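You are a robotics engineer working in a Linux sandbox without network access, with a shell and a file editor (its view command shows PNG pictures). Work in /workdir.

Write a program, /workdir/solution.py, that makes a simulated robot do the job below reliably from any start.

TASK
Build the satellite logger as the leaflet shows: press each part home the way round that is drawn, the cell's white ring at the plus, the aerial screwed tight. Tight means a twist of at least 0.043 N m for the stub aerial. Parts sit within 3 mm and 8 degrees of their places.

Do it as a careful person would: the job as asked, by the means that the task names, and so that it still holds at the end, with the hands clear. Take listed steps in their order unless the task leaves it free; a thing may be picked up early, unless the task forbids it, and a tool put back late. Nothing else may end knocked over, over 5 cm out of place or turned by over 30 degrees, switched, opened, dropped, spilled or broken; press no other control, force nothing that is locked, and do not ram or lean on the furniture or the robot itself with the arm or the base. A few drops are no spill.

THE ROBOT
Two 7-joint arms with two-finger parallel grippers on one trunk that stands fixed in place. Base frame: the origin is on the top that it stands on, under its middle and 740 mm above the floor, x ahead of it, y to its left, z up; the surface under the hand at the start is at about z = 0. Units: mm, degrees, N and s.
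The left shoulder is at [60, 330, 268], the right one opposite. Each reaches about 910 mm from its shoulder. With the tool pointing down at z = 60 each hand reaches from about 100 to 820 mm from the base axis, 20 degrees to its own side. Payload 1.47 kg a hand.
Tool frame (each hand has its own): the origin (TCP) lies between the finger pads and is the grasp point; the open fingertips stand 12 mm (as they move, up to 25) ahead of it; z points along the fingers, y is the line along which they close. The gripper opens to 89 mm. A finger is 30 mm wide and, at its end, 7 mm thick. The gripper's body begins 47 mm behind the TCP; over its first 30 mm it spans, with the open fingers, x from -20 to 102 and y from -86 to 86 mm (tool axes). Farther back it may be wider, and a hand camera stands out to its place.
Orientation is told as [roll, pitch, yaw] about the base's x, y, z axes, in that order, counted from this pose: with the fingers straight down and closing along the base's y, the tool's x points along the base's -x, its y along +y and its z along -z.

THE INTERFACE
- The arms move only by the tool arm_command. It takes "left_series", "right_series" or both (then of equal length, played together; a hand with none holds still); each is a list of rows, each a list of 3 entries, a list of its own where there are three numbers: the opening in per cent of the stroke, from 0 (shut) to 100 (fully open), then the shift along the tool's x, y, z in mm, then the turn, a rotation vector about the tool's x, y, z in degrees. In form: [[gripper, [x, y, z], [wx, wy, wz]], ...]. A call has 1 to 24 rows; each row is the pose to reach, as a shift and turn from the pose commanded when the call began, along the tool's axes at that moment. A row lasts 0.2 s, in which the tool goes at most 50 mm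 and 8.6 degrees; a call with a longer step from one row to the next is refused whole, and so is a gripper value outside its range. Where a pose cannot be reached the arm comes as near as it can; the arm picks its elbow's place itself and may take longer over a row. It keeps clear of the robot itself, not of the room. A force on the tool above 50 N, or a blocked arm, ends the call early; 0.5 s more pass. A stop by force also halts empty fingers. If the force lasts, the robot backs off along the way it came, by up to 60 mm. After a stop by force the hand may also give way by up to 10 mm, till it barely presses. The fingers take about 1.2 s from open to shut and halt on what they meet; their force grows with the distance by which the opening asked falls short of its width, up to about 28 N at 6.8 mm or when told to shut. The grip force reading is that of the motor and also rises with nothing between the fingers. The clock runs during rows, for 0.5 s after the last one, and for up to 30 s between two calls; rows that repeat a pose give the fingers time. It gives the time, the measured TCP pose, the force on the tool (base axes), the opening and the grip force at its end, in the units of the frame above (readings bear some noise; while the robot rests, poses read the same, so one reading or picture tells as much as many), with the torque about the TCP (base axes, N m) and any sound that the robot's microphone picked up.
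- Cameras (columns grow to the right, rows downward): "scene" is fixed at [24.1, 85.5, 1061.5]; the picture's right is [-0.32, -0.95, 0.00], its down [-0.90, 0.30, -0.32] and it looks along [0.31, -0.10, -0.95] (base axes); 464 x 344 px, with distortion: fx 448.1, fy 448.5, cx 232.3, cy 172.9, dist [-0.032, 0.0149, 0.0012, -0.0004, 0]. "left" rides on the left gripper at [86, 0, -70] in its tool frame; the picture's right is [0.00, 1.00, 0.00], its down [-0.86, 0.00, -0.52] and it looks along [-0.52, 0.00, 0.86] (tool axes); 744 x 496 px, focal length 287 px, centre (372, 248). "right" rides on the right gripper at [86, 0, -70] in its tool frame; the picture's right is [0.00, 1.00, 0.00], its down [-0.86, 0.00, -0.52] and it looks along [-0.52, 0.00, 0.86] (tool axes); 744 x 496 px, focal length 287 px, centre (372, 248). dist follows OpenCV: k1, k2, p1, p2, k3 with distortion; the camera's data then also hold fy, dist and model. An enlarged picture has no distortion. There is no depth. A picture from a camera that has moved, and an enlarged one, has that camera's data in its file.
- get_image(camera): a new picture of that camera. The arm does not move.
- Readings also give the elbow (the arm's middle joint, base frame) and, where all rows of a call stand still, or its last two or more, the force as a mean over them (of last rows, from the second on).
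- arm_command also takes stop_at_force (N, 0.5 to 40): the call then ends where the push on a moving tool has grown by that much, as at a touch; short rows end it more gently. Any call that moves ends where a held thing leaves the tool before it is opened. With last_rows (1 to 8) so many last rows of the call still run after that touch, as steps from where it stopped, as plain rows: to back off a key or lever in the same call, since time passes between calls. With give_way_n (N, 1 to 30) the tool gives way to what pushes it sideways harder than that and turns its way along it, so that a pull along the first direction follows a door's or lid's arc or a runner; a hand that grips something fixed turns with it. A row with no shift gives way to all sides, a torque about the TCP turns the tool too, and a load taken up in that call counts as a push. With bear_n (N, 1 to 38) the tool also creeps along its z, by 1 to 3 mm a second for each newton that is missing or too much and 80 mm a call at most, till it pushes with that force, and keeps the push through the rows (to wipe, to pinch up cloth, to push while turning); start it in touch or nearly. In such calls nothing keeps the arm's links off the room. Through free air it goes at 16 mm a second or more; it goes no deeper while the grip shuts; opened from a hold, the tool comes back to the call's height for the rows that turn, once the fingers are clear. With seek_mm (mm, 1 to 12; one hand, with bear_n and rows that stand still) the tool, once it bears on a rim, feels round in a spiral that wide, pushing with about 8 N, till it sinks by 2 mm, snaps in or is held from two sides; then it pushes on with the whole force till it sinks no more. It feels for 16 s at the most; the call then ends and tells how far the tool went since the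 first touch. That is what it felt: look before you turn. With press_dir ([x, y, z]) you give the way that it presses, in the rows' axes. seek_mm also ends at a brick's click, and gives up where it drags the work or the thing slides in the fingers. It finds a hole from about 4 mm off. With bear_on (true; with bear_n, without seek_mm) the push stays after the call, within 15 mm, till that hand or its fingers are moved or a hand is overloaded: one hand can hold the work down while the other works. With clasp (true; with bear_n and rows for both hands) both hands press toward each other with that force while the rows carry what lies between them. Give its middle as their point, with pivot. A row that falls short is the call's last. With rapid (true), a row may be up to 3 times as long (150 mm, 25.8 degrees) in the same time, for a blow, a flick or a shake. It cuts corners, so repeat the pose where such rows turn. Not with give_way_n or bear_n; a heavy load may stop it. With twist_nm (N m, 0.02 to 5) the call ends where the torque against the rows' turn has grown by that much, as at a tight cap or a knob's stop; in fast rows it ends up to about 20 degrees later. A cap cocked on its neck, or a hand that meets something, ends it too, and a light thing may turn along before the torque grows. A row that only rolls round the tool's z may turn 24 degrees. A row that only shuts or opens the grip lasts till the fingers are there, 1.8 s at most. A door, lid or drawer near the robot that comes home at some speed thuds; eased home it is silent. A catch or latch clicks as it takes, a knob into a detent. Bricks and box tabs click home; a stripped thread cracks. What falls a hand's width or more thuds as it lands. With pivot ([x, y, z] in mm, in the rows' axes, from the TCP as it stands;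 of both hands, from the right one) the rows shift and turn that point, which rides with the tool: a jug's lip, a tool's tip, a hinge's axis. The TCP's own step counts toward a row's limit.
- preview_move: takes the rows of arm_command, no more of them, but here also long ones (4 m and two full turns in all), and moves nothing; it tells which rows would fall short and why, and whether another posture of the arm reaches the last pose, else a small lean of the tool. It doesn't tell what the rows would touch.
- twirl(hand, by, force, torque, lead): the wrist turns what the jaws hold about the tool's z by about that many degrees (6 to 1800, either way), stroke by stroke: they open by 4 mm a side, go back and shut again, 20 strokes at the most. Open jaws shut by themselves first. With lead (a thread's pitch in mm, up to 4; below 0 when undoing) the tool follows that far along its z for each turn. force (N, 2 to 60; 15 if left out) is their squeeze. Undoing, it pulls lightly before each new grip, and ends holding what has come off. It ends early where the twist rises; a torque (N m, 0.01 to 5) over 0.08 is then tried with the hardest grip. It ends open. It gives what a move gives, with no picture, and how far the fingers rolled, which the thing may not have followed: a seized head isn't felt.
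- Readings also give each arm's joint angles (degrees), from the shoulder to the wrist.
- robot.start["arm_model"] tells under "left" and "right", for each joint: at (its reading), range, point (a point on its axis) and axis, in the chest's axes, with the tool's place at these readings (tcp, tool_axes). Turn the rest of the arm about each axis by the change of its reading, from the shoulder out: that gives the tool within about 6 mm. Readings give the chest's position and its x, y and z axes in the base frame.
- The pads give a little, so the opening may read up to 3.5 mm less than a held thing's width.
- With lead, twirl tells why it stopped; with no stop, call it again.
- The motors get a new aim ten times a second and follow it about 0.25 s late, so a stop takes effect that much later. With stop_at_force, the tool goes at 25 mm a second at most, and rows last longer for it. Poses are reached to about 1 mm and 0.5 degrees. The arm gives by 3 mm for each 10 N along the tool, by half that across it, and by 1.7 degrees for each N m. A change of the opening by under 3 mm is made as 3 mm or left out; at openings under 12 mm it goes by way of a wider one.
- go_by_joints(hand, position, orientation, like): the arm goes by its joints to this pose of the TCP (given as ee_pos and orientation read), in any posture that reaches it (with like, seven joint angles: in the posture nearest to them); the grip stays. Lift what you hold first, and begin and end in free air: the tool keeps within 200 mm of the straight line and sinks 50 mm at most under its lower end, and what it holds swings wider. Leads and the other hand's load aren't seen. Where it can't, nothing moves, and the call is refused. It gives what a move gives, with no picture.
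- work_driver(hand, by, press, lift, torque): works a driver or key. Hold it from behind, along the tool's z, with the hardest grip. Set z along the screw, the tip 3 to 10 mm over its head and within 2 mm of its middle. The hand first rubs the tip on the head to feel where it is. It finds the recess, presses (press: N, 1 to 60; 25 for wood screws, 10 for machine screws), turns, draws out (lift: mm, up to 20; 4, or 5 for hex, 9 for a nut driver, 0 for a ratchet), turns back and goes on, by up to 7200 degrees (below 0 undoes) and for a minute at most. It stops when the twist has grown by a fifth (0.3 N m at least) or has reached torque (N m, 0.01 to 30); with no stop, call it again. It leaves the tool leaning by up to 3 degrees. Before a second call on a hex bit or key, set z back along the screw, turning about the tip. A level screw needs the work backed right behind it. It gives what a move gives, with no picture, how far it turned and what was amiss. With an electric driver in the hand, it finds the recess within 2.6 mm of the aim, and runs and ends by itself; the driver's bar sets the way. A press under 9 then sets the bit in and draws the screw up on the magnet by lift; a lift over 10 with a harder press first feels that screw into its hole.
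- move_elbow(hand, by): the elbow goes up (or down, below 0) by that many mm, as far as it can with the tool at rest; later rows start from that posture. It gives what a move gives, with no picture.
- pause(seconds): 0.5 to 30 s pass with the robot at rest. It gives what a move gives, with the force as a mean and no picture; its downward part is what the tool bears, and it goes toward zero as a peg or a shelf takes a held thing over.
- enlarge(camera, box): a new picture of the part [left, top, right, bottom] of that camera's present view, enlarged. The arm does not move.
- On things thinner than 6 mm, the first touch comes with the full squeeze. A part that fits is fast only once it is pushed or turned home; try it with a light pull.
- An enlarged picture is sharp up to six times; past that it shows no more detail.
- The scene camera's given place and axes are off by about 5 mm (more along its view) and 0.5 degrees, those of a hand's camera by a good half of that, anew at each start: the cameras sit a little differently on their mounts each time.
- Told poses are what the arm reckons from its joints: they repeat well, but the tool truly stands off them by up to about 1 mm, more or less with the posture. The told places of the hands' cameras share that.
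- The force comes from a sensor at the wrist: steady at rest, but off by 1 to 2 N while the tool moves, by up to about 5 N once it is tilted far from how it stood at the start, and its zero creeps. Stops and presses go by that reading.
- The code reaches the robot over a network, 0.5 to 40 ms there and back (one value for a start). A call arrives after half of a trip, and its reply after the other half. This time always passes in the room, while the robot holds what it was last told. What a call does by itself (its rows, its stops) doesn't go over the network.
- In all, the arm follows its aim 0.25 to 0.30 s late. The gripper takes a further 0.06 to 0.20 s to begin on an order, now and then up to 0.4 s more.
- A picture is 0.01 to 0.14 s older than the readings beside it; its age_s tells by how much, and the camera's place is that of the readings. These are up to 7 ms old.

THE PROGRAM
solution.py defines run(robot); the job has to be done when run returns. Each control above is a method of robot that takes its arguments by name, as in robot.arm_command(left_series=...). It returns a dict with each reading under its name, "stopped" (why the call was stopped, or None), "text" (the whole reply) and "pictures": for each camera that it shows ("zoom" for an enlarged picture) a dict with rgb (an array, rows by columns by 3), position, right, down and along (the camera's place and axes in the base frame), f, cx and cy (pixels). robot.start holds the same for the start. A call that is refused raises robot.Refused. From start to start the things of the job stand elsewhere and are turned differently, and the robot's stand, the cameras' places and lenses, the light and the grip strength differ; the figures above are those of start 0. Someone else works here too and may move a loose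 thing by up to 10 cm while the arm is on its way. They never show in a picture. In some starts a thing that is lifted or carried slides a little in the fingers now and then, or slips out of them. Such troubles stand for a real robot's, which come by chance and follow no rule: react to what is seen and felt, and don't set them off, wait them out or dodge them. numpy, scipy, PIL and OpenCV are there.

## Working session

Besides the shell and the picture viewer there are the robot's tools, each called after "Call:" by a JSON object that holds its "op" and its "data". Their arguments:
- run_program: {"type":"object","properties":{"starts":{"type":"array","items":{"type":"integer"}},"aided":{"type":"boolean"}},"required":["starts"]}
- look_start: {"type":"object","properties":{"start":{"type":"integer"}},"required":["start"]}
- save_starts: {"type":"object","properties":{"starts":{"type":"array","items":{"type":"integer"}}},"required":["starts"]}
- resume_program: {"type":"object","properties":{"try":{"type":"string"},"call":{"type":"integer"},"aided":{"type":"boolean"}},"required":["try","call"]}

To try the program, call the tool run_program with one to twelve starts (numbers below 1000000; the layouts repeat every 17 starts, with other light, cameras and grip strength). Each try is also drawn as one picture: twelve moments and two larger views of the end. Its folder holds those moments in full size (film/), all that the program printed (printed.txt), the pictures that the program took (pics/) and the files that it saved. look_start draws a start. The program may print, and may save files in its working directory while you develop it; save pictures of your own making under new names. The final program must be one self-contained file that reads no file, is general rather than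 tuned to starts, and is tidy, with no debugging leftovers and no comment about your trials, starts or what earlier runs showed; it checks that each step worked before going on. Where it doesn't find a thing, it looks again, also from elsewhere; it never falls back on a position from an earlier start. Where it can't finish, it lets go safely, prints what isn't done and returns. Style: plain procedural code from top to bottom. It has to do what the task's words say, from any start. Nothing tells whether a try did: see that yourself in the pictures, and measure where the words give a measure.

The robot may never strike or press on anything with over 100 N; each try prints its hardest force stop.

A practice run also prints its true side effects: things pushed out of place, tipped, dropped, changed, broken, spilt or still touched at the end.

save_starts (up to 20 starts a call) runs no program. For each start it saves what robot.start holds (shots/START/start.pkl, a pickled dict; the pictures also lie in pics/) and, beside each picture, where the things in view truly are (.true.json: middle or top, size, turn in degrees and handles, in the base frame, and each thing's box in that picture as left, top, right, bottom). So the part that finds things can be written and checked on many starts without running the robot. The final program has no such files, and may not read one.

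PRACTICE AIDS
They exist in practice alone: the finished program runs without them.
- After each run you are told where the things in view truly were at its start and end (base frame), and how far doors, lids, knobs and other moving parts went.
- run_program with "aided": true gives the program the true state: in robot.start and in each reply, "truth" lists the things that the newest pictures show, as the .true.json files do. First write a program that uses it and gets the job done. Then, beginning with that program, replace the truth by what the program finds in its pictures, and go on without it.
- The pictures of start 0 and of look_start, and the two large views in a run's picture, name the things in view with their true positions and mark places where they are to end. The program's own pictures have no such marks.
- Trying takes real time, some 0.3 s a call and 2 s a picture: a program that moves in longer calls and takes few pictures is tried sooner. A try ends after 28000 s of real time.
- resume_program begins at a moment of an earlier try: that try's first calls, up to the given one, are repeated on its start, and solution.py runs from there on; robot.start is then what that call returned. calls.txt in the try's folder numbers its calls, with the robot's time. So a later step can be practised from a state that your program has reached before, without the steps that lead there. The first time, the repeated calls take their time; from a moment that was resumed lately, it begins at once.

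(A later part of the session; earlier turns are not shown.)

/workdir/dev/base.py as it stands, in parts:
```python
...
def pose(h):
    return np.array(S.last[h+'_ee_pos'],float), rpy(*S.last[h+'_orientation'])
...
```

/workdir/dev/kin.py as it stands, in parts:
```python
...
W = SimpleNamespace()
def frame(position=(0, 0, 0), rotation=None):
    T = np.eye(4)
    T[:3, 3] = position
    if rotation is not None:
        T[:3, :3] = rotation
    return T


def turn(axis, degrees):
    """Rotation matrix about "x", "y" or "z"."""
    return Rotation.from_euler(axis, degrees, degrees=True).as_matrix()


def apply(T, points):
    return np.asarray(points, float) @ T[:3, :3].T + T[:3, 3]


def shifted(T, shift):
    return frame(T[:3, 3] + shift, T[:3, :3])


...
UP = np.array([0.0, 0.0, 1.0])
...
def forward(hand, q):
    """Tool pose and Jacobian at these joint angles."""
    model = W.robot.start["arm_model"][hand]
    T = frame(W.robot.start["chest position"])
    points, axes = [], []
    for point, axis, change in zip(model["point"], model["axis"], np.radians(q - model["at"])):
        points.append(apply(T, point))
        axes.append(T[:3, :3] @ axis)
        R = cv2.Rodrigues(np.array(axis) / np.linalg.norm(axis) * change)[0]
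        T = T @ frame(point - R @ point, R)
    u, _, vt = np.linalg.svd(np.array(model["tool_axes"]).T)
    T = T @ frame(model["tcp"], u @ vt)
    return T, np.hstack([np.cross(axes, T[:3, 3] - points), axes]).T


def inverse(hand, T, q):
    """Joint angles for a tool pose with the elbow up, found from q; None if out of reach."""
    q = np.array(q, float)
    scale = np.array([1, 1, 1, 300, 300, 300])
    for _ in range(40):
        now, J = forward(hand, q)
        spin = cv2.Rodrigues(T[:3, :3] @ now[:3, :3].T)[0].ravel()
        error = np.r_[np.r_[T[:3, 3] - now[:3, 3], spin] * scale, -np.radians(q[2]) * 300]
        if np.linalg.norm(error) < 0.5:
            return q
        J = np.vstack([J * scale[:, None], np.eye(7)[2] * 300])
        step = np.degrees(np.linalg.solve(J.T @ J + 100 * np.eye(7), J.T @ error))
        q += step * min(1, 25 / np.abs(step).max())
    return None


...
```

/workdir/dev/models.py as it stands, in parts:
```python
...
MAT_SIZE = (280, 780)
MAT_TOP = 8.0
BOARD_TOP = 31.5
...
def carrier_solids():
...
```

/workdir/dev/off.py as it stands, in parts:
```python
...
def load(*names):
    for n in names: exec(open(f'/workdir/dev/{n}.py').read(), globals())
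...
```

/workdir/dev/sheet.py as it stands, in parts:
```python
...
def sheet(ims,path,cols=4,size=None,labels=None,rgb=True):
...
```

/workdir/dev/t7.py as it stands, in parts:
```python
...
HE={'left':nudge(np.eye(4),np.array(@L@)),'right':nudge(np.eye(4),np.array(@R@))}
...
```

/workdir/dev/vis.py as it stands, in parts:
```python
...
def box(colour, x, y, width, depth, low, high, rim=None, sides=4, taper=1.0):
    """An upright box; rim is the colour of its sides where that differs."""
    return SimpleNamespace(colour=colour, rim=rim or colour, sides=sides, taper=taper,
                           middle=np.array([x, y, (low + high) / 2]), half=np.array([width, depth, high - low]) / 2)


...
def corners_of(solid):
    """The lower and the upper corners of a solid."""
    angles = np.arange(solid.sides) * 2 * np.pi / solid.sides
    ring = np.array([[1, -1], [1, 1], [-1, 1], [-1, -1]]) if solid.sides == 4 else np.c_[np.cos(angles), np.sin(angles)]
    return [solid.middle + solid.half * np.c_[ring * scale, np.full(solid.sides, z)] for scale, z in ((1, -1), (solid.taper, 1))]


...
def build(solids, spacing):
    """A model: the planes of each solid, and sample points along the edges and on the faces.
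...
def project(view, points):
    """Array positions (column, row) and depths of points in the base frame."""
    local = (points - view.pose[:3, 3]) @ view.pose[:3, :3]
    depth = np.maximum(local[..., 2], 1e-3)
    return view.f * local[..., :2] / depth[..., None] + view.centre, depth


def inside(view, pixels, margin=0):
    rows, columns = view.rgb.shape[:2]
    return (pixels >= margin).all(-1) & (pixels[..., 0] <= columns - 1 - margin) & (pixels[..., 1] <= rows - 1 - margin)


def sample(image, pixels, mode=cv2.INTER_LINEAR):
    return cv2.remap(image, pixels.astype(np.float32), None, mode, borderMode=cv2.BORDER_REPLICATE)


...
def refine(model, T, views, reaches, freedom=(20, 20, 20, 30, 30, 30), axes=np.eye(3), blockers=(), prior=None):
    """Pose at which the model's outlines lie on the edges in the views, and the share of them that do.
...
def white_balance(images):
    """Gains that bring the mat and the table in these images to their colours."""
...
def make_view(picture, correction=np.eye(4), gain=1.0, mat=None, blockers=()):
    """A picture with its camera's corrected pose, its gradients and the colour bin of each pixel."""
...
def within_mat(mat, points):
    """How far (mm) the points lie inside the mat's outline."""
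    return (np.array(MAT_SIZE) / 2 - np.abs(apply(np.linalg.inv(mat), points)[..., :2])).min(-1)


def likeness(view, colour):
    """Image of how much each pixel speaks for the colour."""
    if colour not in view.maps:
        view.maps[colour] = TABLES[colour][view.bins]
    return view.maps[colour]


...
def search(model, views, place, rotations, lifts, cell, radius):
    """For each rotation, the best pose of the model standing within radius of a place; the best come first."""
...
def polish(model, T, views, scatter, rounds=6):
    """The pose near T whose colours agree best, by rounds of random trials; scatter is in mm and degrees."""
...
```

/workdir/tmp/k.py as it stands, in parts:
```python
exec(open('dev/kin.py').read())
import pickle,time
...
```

View /workdir/tmp/a.png

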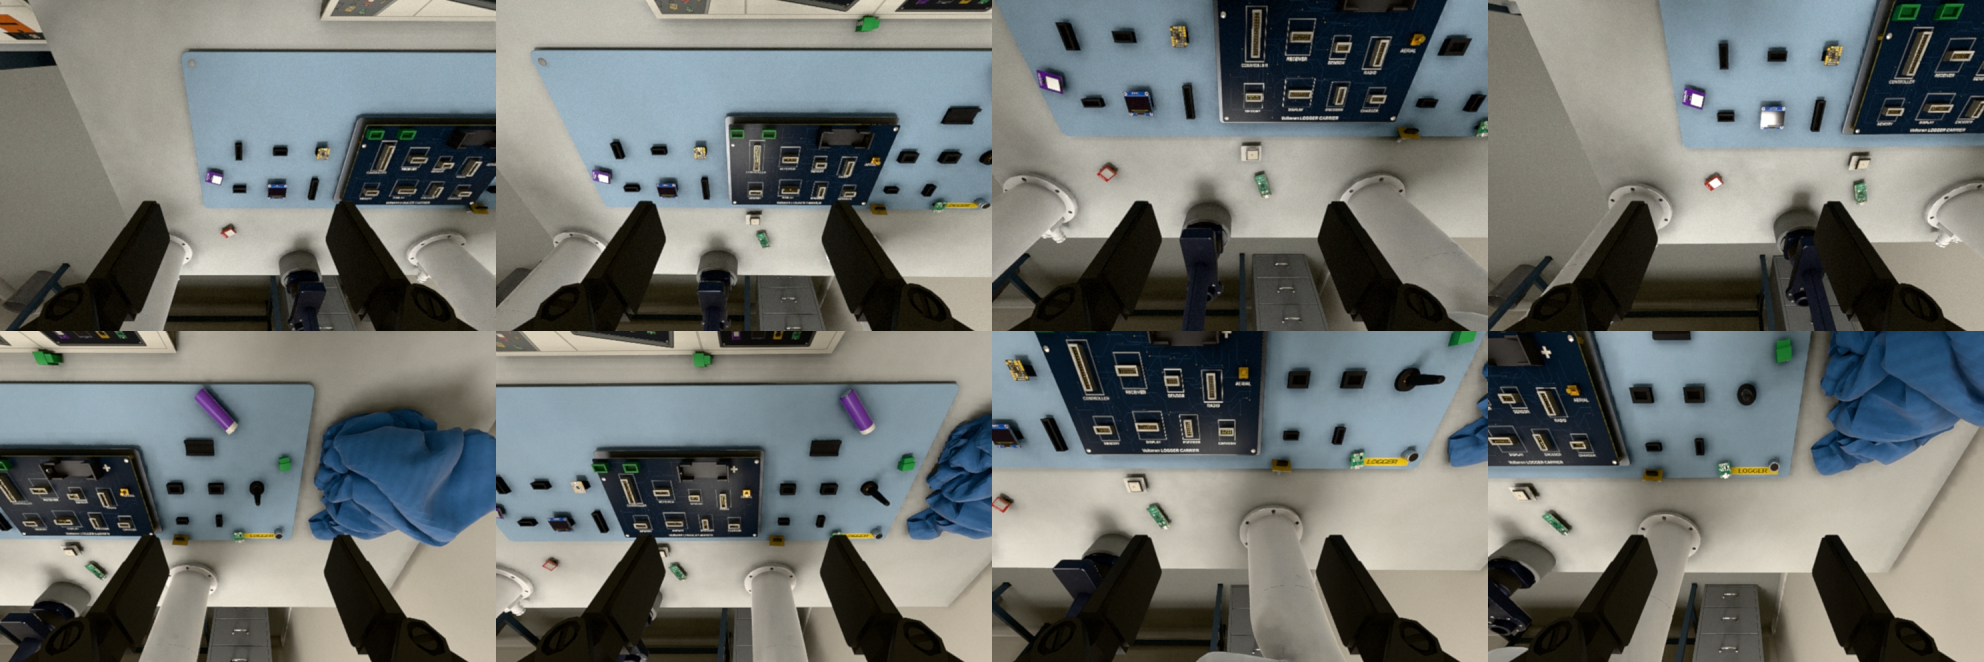

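```bash
cd /workdir
python3 - <<'E'
import re
s=open('dev/kin.py').read()
s=s.replace('''"""Tool pose and Jacobian at these joint angles."""''','''"""Tool pose, Jacobian and the joints' places at these joint angles."""''')
s=s.replace("return T, np.hstack([np.cross(axes, T[:3, 3] - points), axes]).T","return T, np.hstack([np.cross(axes, T[:3, 3] - points), axes]).T, np.array(points)")
s=s.replace("now, J = forward(hand, q)","now, J, _ = forward(hand, q)")
open('dev/kin.py','w').write(s)
E
cat > dev/world.py <<'E'


# ---------------------------------------------------------------- the workplace as height maps of 1 mm cells

CORNER = np.array([-250, -950])
CELLS = (1050, 1900)
GRID = np.dstack([*(np.indices(CELLS) + CORNER[:, None, None]), np.zeros(CELLS)]).astype(np.float32)


def cells(points):
    index = (points[..., :2] - CORNER + 0.5).astype(int)
    return index[..., 0].clip(0, CELLS[0] - 1), index[..., 1].clip(0, CELLS[1] - 1)


def window(place, radius):
    """The cells of a square round a place."""
    low, high = cells(np.asarray(place) - radius), cells(np.asarray(place) + radius)
    return np.s_[low[0]:high[0], low[1]:high[1]]


def grown(image, radius):
    return cv2.dilate(image, cv2.getStructuringElement(cv2.MORPH_ELLIPSE, (2 * radius + 1,) * 2))


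def filled(shape, pixels):
    """Mask of the convex outline round some array positions (column, row)."""
    outline = cv2.convexHull(np.round(pixels.clip(-9999, 9999) * 16).astype(np.int32))
    return cv2.fillConvexPoly(np.zeros(shape, np.uint8), outline, 1, shift=4)


def footprint(points, margin):
    """A window of cells, and the mask in it of the outline round the points."""
    area = window(points.mean(0), np.ptp(points[:, :2], axis=0).max() + margin)
    mask = filled(GRID[area].shape[:2], (points - GRID[area][0, 0])[:, 1::-1])
    return area, grown(mask, margin) > 0


def stamp(heights, model, T, margin=0):
    for solid in model.solids:
        corners = apply(T, np.vstack(corners_of(solid)))
        area, mask = footprint(corners, margin)
        heights[area] = np.maximum(heights[area], mask * corners[:, 2].max())


def map_fixed_things():
    """Heights of the mat, the leaflet, the walls, the shelf, the robot's feet and the carrier with what sits on it."""
    ahead, aside, _ = np.moveaxis(apply(np.linalg.inv(W.mat), GRID), -1, 0)
    W.floor = MAT_TOP * (within_mat(W.mat, GRID) > 0)
    heights = np.maximum(W.floor, ((ahead - W.leaflet) * 1.37).clip(0, 265) * (np.abs(aside) < 230))
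    heights[(aside < -670) | (ahead > 390) | ((aside > 565) & (ahead > 45))] = 700
    for x, y, radius, height in ROBOT_FEET:
        heights = np.maximum(heights, height * (np.hypot(GRID[..., 0] - x, GRID[..., 1] - y) < radius))
    W.fixed = heights.astype(np.float32)
    if W.carrier is not None:
        stamp(W.fixed, CARRIER_FOOT, W.carrier, 1)
        for part, T in [(CARRIER, np.eye(4))] + W.seated:
            stamp(W.fixed, part, W.carrier @ T)


ROBOT_FEET = [(60, 330, 66, 16), (60, 330, 50, 200), (60, -330, 66, 16), (60, -330, 50, 200), (0, 0, 60, 700)]


def from_above(view, image, area, height):
    """What an image of the view shows on a level plane, cell by cell; 0 where it shows nothing."""
    camera = np.array([[view.f, 0, view.centre[0]], [0, view.f, view.centre[1]], [0, 0, 1]]) @ view.pose[:3, :3].T
    homography = camera @ np.c_[[0, 1, 0], [1, 0, 0], GRID[area][0, 0] + height * UP - view.pose[:3, 3]]
    return cv2.warpPerspective(image, homography, GRID[area].shape[1::-1], flags=cv2.INTER_LINEAR | cv2.WARP_INVERSE_MAP)


def silhouette(model, T, view, margin):
    """Mask of the model in the view, grown by a margin (mm)."""
    mask = np.zeros(view.rgb.shape[:2], np.uint8)
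    for solid in model.solids:
        mask |= filled(mask.shape, project(view, apply(T, np.vstack(corners_of(solid))))[0])
    return grown(mask, int(margin * view.f / max(project(view, T[:3, 3])[1], 50))) > 0


def map_loose_things(views, area, levels, ignored=()):
    """Heights of what stands about: space is taken where no view sees the floor through it."""
    images = []
    for view in views:
        image = np.where(likeness(view, "floor") > 0, -50, 1).astype(np.float32)
        for model, T in view.blockers + list(ignored):
            image[silhouette(model, T, view, 1.5)] = 0
        images.append(image)
    taken = np.ones(GRID[area].shape[:2], np.uint8)
    heights = np.zeros(taken.shape, np.float32)
    for level, following in zip(levels, levels[1:]):
        votes = sum(from_above(view, image, area, level) for view, image in zip(views, images))
        solid = cv2.morphologyEx((votes > 1.5).astype(np.uint8), cv2.MORPH_OPEN, np.ones((3, 3)))
        solid &= grown(taken, int(following - level)) | (level <= 2 * MAT_TOP)
        heights[solid > 0], taken = following, solid
    W.loose[area] = heights * (W.fixed[area] <= MAT_TOP)
E
cat > tmp/w0.py <<'E'
exec(open('dev/off.py').read()); load('kin','vis','models','data','world')
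for s in range(17):
    st=pickle.load(open(f'shots/{s}/start.pkl','rb')); p=st['pictures']['scene']
    import json; J=json.load(open(f'shots/{s}/pics/000_scene.true.json')); J=J if isinstance(J,list) else J.get('things',J)
    t=[t for t in J if 'work board' in t['name']][0]
    t0=time.time()
    v=make_view(p,gain=white_balance([p['rgb']]))
    m=build([box('mat',0,0,*MAT_SIZE,0,MAT_TOP)],4)
    f=search(m,[v],np.array([330.,0,0]),[turn('z',y) for y in range(-12,13,2)],(0,),5,260)
    sc,T=f[0]; print(s,np.round(p['position']),np.round(white_balance([p['rgb']]),2),T[:2,3]-t['centre'][:2],np.degrees(np.arctan2(T[1,0],T[0,0])),int(sc),'%.1f'%(time.time()-t0))
E
python3 tmp/w0.py; sed -n 1,60p dev/t5.py
```

```text
0 [  24.   86. 1062.] [1.06 1.12 1.21] [-8.  8.] 0.0 91034 0.2
1 [ -32. -138. 1002.] [1.09 1.12 1.13] [-3.  3.] 0.0 99869 0.2
2 [  80.   46. 1093.] [1.18 1.18 1.24] [2. 3.] 0.0 110370 0.2
3 [ -11.   65. 1021.] [1.14 1.18 1.17] [ 2. -2.] 0.0 93519 0.2
4 [  14.  -48. 1034.] [1.19 1.19 1.21] [7. 3.] 0.0 103139 0.2
5 [  65. -153. 1058.] [1.08 1.05 1.  ] [-13. -12.] 0.0 100702 0.2
6 [ -65.  -46. 1026.] [1.01 1.06 1.1 ] [-13. -12.] 0.0 92112 0.2
def gj(h,T):
    t=W.readings['t']; q=posture(h,T); q0=joints(h)
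    o=Rotation.from_matrix(T[:3,:3]@DOWN).as_euler('xyz',degrees=True)
    r=call('go_by_joints',hand=h,position=T[:3,3].tolist(),orientation=o.tolist(),like=q.tolist())
    print('gj',r['stopped'],'dt %.1f maxdq %.0f'%(r['t']-t,np.abs(q-q0).max()),np.round(joints(h)-q,1),np.round(tool(h)[:3,3]-T[:3,3],1),np.round(q))
def run(robot):
    W.robot=robot; W.readings=dict(robot.start); W.grip={'left':40,'right':40}
    gj('left',pointing_down([290,380,300],90))
    h='right'
    for T in (pointing_down([300,-250,160],150),frame([250,-330,150],turn('y',25)@turn('z',180)@DOWN),pointing_down([300,-100,150],10)):
        gj(h,T)
        for k in range(2):
            follow(h,[shifted(T,[0,0,-50])],stride=10); print('  down',joints(h),np.round(tool(h)[:3,3]-T[:3,3],1),W.readings[h+'_elbow'])
            follow(h,[T],stride=2.6); print('  up',joints(h),np.round(tool(h)[:3,3]-T[:3,3],1))
        r=call('move_elbow',hand=h,by=100); print('  elbow',joints(h),np.round(tool(h)[:3,3]-T[:3,3],1))
        for k in range(3):
            G=shifted(T,[3*k,-2*k,-20]); s=''
            follow(h,[G])
            for i in range(5):
                e=G[:3,3]-tool(h)[:3,3]; s+=' %.1f'%np.linalg.norm(e)
                follow(h,[frame(tool(h)[:3,3]+e*(1,0.6,0.3)[k],tool(h)[:3,:3])])
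            print('  fine',s)
        gj(h,shifted(T,[0,0,-10]))
        gj(h,shifted(T,[1,0,-10]))Traceback (most recent call last):
  File "/workdir/tmp/w0.py", line 5, in <module>
    t=[t for t in J if 'work board' in t['name']][0]
      ~~~~~~~~~~~~~~~~~~~~~~~~~~~~~~~~~~~~~~~~~~~^^^
IndexError: list index out of range
```

```bash
cd /workdir; cat >> dev/models.py <<'E'


def gripper_solids(opening):
    """The pads, the backs of the fingers, and then the rest of the hand, in the tool's frame."""
    tip, gap = fingertip(opening), opening / 2
    return ([box("black", 0, s * (gap + 3.5), 31, 7, tip - 39, tip) for s in (-1, 1)]
            + [box("black", 0, s * (gap + 10), 16, 6, tip - 39, tip - 6) for s in (-1, 1)]
            + [box("black", 0, s * (gap + 19), 32, 30, -60, tip - 35) for s in (-1, 1)]
            + [box("black", 4, 0, 54, max(110, opening + 104), -82, -36), box("black", -8, 0, 104, 110, -150, -80),
               box("black", 92, 0, 40, 34, -110, -78), box("black", 94, 0, 22, 34, -78, -64)])


def fingertip(opening):
    """How far the fingertips stand ahead of the TCP."""
    return np.sqrt(55 ** 2 - (opening / 2 - 8.9) ** 2) - 29.4


MAT = build([box("mat", 0, 0, *MAT_SIZE, 0, MAT_TOP)], 5)
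CARRIER = build(carrier_solids(), 1.2)
CARRIER_ROUGH = build([solid for solid in carrier_solids() if solid.colour != "silk"], 2.5)
CARRIER_FOOT = build([box("black", 0, 0, 266, 172, -BOARD_TOP, -8)], 20)
E
cat > tmp/w1.py <<'E'
exec(open('dev/off.py').read()); load('kin','vis','models','data','world')
def yaw(T): return np.degrees(np.arctan2(T[1,0],T[0,0]))
ims=[]
for s in STARTS:
    D=DATA[s]; t0=time.time()
    tc=[x for x in D['things'] if 'carrier' in x['name']][0]
    F=(build(gripper_solids(88.8)[:6],20))
    mat=shifted(MATS[s],[10,-10,0])
    V=[make_view(p,np.eye(4),GAIN[s,p['hand']],mat) for p in D['survey']]
    for v in V: v.blockers=[(F,v.told@np.linalg.inv(frame([86, 0, -70], np.array([[0, -0.8562, -0.5166], [1, 0, 0], [0, -0.5166, 0.8562]]))))]
    near=sorted(V,key=lambda v:np.linalg.norm(v.pose[:3,3]-mat[:3,3]-[110,0,0]))[:3]
    f=search(CARRIER_ROUGH,near,mat[:3,3]+[0,0,BOARD_TOP-1.6],[turn('z',y) for y in range(0,360,5)],(0,),3,150)
    C=polish(CARRIER_ROUGH,f[0][1],near,(2,2,0,0,0,2))
    alt=[a for a,T in f if abs((yaw(T)-yaw(C)+180)%360-180)>30][0]
    print(s,'carrier',C[:3,3]-tc['centre'],'%.1f'%((yaw(C)-tc['yaw']+180)%360-180),int(f[0][0]),int(alt),'%.1f'%(time.time()-t0))
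    for v,p in zip(V,D['survey']): v.pose=v.told@HE[s,p['hand']]
    M,sh=refine(MAT,mat,V,(16,12,8,5,3,2),freedom=(30,30,0.1,0.01,0.01,5),blockers=[(CARRIER_FOOT,C)])
    print('   mat',M[:3,3]-MATS[s][:3,3],'%.2f %.2f'%(yaw(M),sh),'%.1f'%(time.time()-t0))
    W.mat=M; W.leaflet=189; W.carrier=C; W.seated=[]; W.loose=np.zeros(CELLS,np.float32)
    V2=[make_view(p,HE[s,p['hand']],GAIN[s,p['hand']],M,v.blockers) for p,v in zip(D['survey'],V)]
    map_fixed_things(); print('   %.1f'%(time.time()-t0))
    area=np.s_[230:830,int(M[1,3]+950-620):int(M[1,3]+950+560)]
    map_loose_things(V2,area,np.r_[np.arange(4,40,4),np.arange(40,170,10)]); print('   %.1f'%(time.time()-t0))
    ims.append(cv2.applyColorMap((np.sqrt(np.maximum(W.loose,W.fixed*(W.fixed>8))[area]/170).clip(0,1)*255).astype(np.uint8)[::-1,::-1],cv2.COLORMAP_TURBO)[...,::-1])
    # foot line
    xs=np.arange(140,220,0.5); pts=apply(M,np.dstack(np.broadcast_arrays(xs[:,None],np.arange(-200,200,2.)[None],0.)))
    prof=0;n=0
    for v in V2:
        px=project(v,pts)[0]; g=sample(v.rgb.mean(2).astype(np.float32),px); ok=inside(v,px)
        prof=prof+g*ok; n=n+ok
    img=prof/np.maximum(n,1); tl=[x for x in D['things'] if 'leaflet' in x['name']]
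    print('   leaf',[(t['centre'][0]-t['size'][1]/2-M[0,3],t['centre'][1]-M[1,3],t['yaw']) for t in tl][:1])
    ims[-1]=ims[-1].copy(); ims[-1][:160,:800]=cv2.resize(img[::-1,::-1],(800,160))[...,None].clip(0,255)
sheet(ims,'tmp/a.png',2,(885,450),STARTS)
E
python3 tmp/w1.py
```

```text
0 carrier [-0.29 -2.71  2.5 ] 0.4 18772 10610 2.9
   mat [-0.67 -0.14 -0.11] -0.08 0.70 3.0
   3.7
   4.2
   leaf [(np.float64(174.1708881699351), np.float64(6.143854440616153), -89.0)]
1 carrier [-1.4 -1.7  2.5] -0.0 16309 8611 3.0
   mat [ 0.03 -0.25 -0.1 ] -0.02 0.66 3.1
   3.7
   4.3
   leaf [(np.float64(185.4654017053062), np.float64(91.25189336046998), -90.0)]
2 carrier [-4.04  2.86  2.5 ] -0.0 16135 10708 2.9
   mat [-0.67  0.84 -0.18] 0.09 0.61 3.0
   3.5
   4.0
   leaf [(np.float64(187.17422347305882), np.float64(-14.843699274920588), -89.0)]
4 carrier [ 0.82 -4.96  2.5 ] 0.3 16287 10970 2.5
   mat [ 0.59  1.14 -0.17] 0.24 0.49 2.7
   3.3
   3.8
   leaf [(np.float64(183.91043163621902), np.float64(-11.136983244361787), -89.0)]
7 carrier [-1.91  2.06  2.5 ] 0.0 18627 11834 3.0
   mat [-0.73 -0.15 -0.16] 0.15 0.53 3.1
   3.9
   4.6
   leaf [(np.float64(168.22847905936237), np.float64(53.15053733243741), -89.0)]
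10 carrier [-1.24 -1.42  2.5 ] -0.1 19102 10911 3.4
   mat [-0.85  0.42 -0.24] 0.06 0.73 3.6
   4.3
   5.0
   leaf [(np.float64(186.34791073652144), np.float64(-14.418562877485645), -88.0)]
14 carrier [ 2.29 -0.6   2.5 ] 0.4 17319 11565 3.4
   mat [-0.62 -0.27 -0.03] -0.01 0.52 3.5
   4.4
   5.1
   leaf [(np.float64(174.115146056828), np.float64(0.26769279977963834), -90.0)]
16 carrier [-0.76  2.05  2.5 ] -0.9 17300 12598 3.3
   mat [-0.61 -1.29 -0.11] -0.11 0.63 3.4
   4.3
   4.9
   leaf [(np.float64(175.1069118156015), np.float64(30.287990111077256), -89.0)]
```

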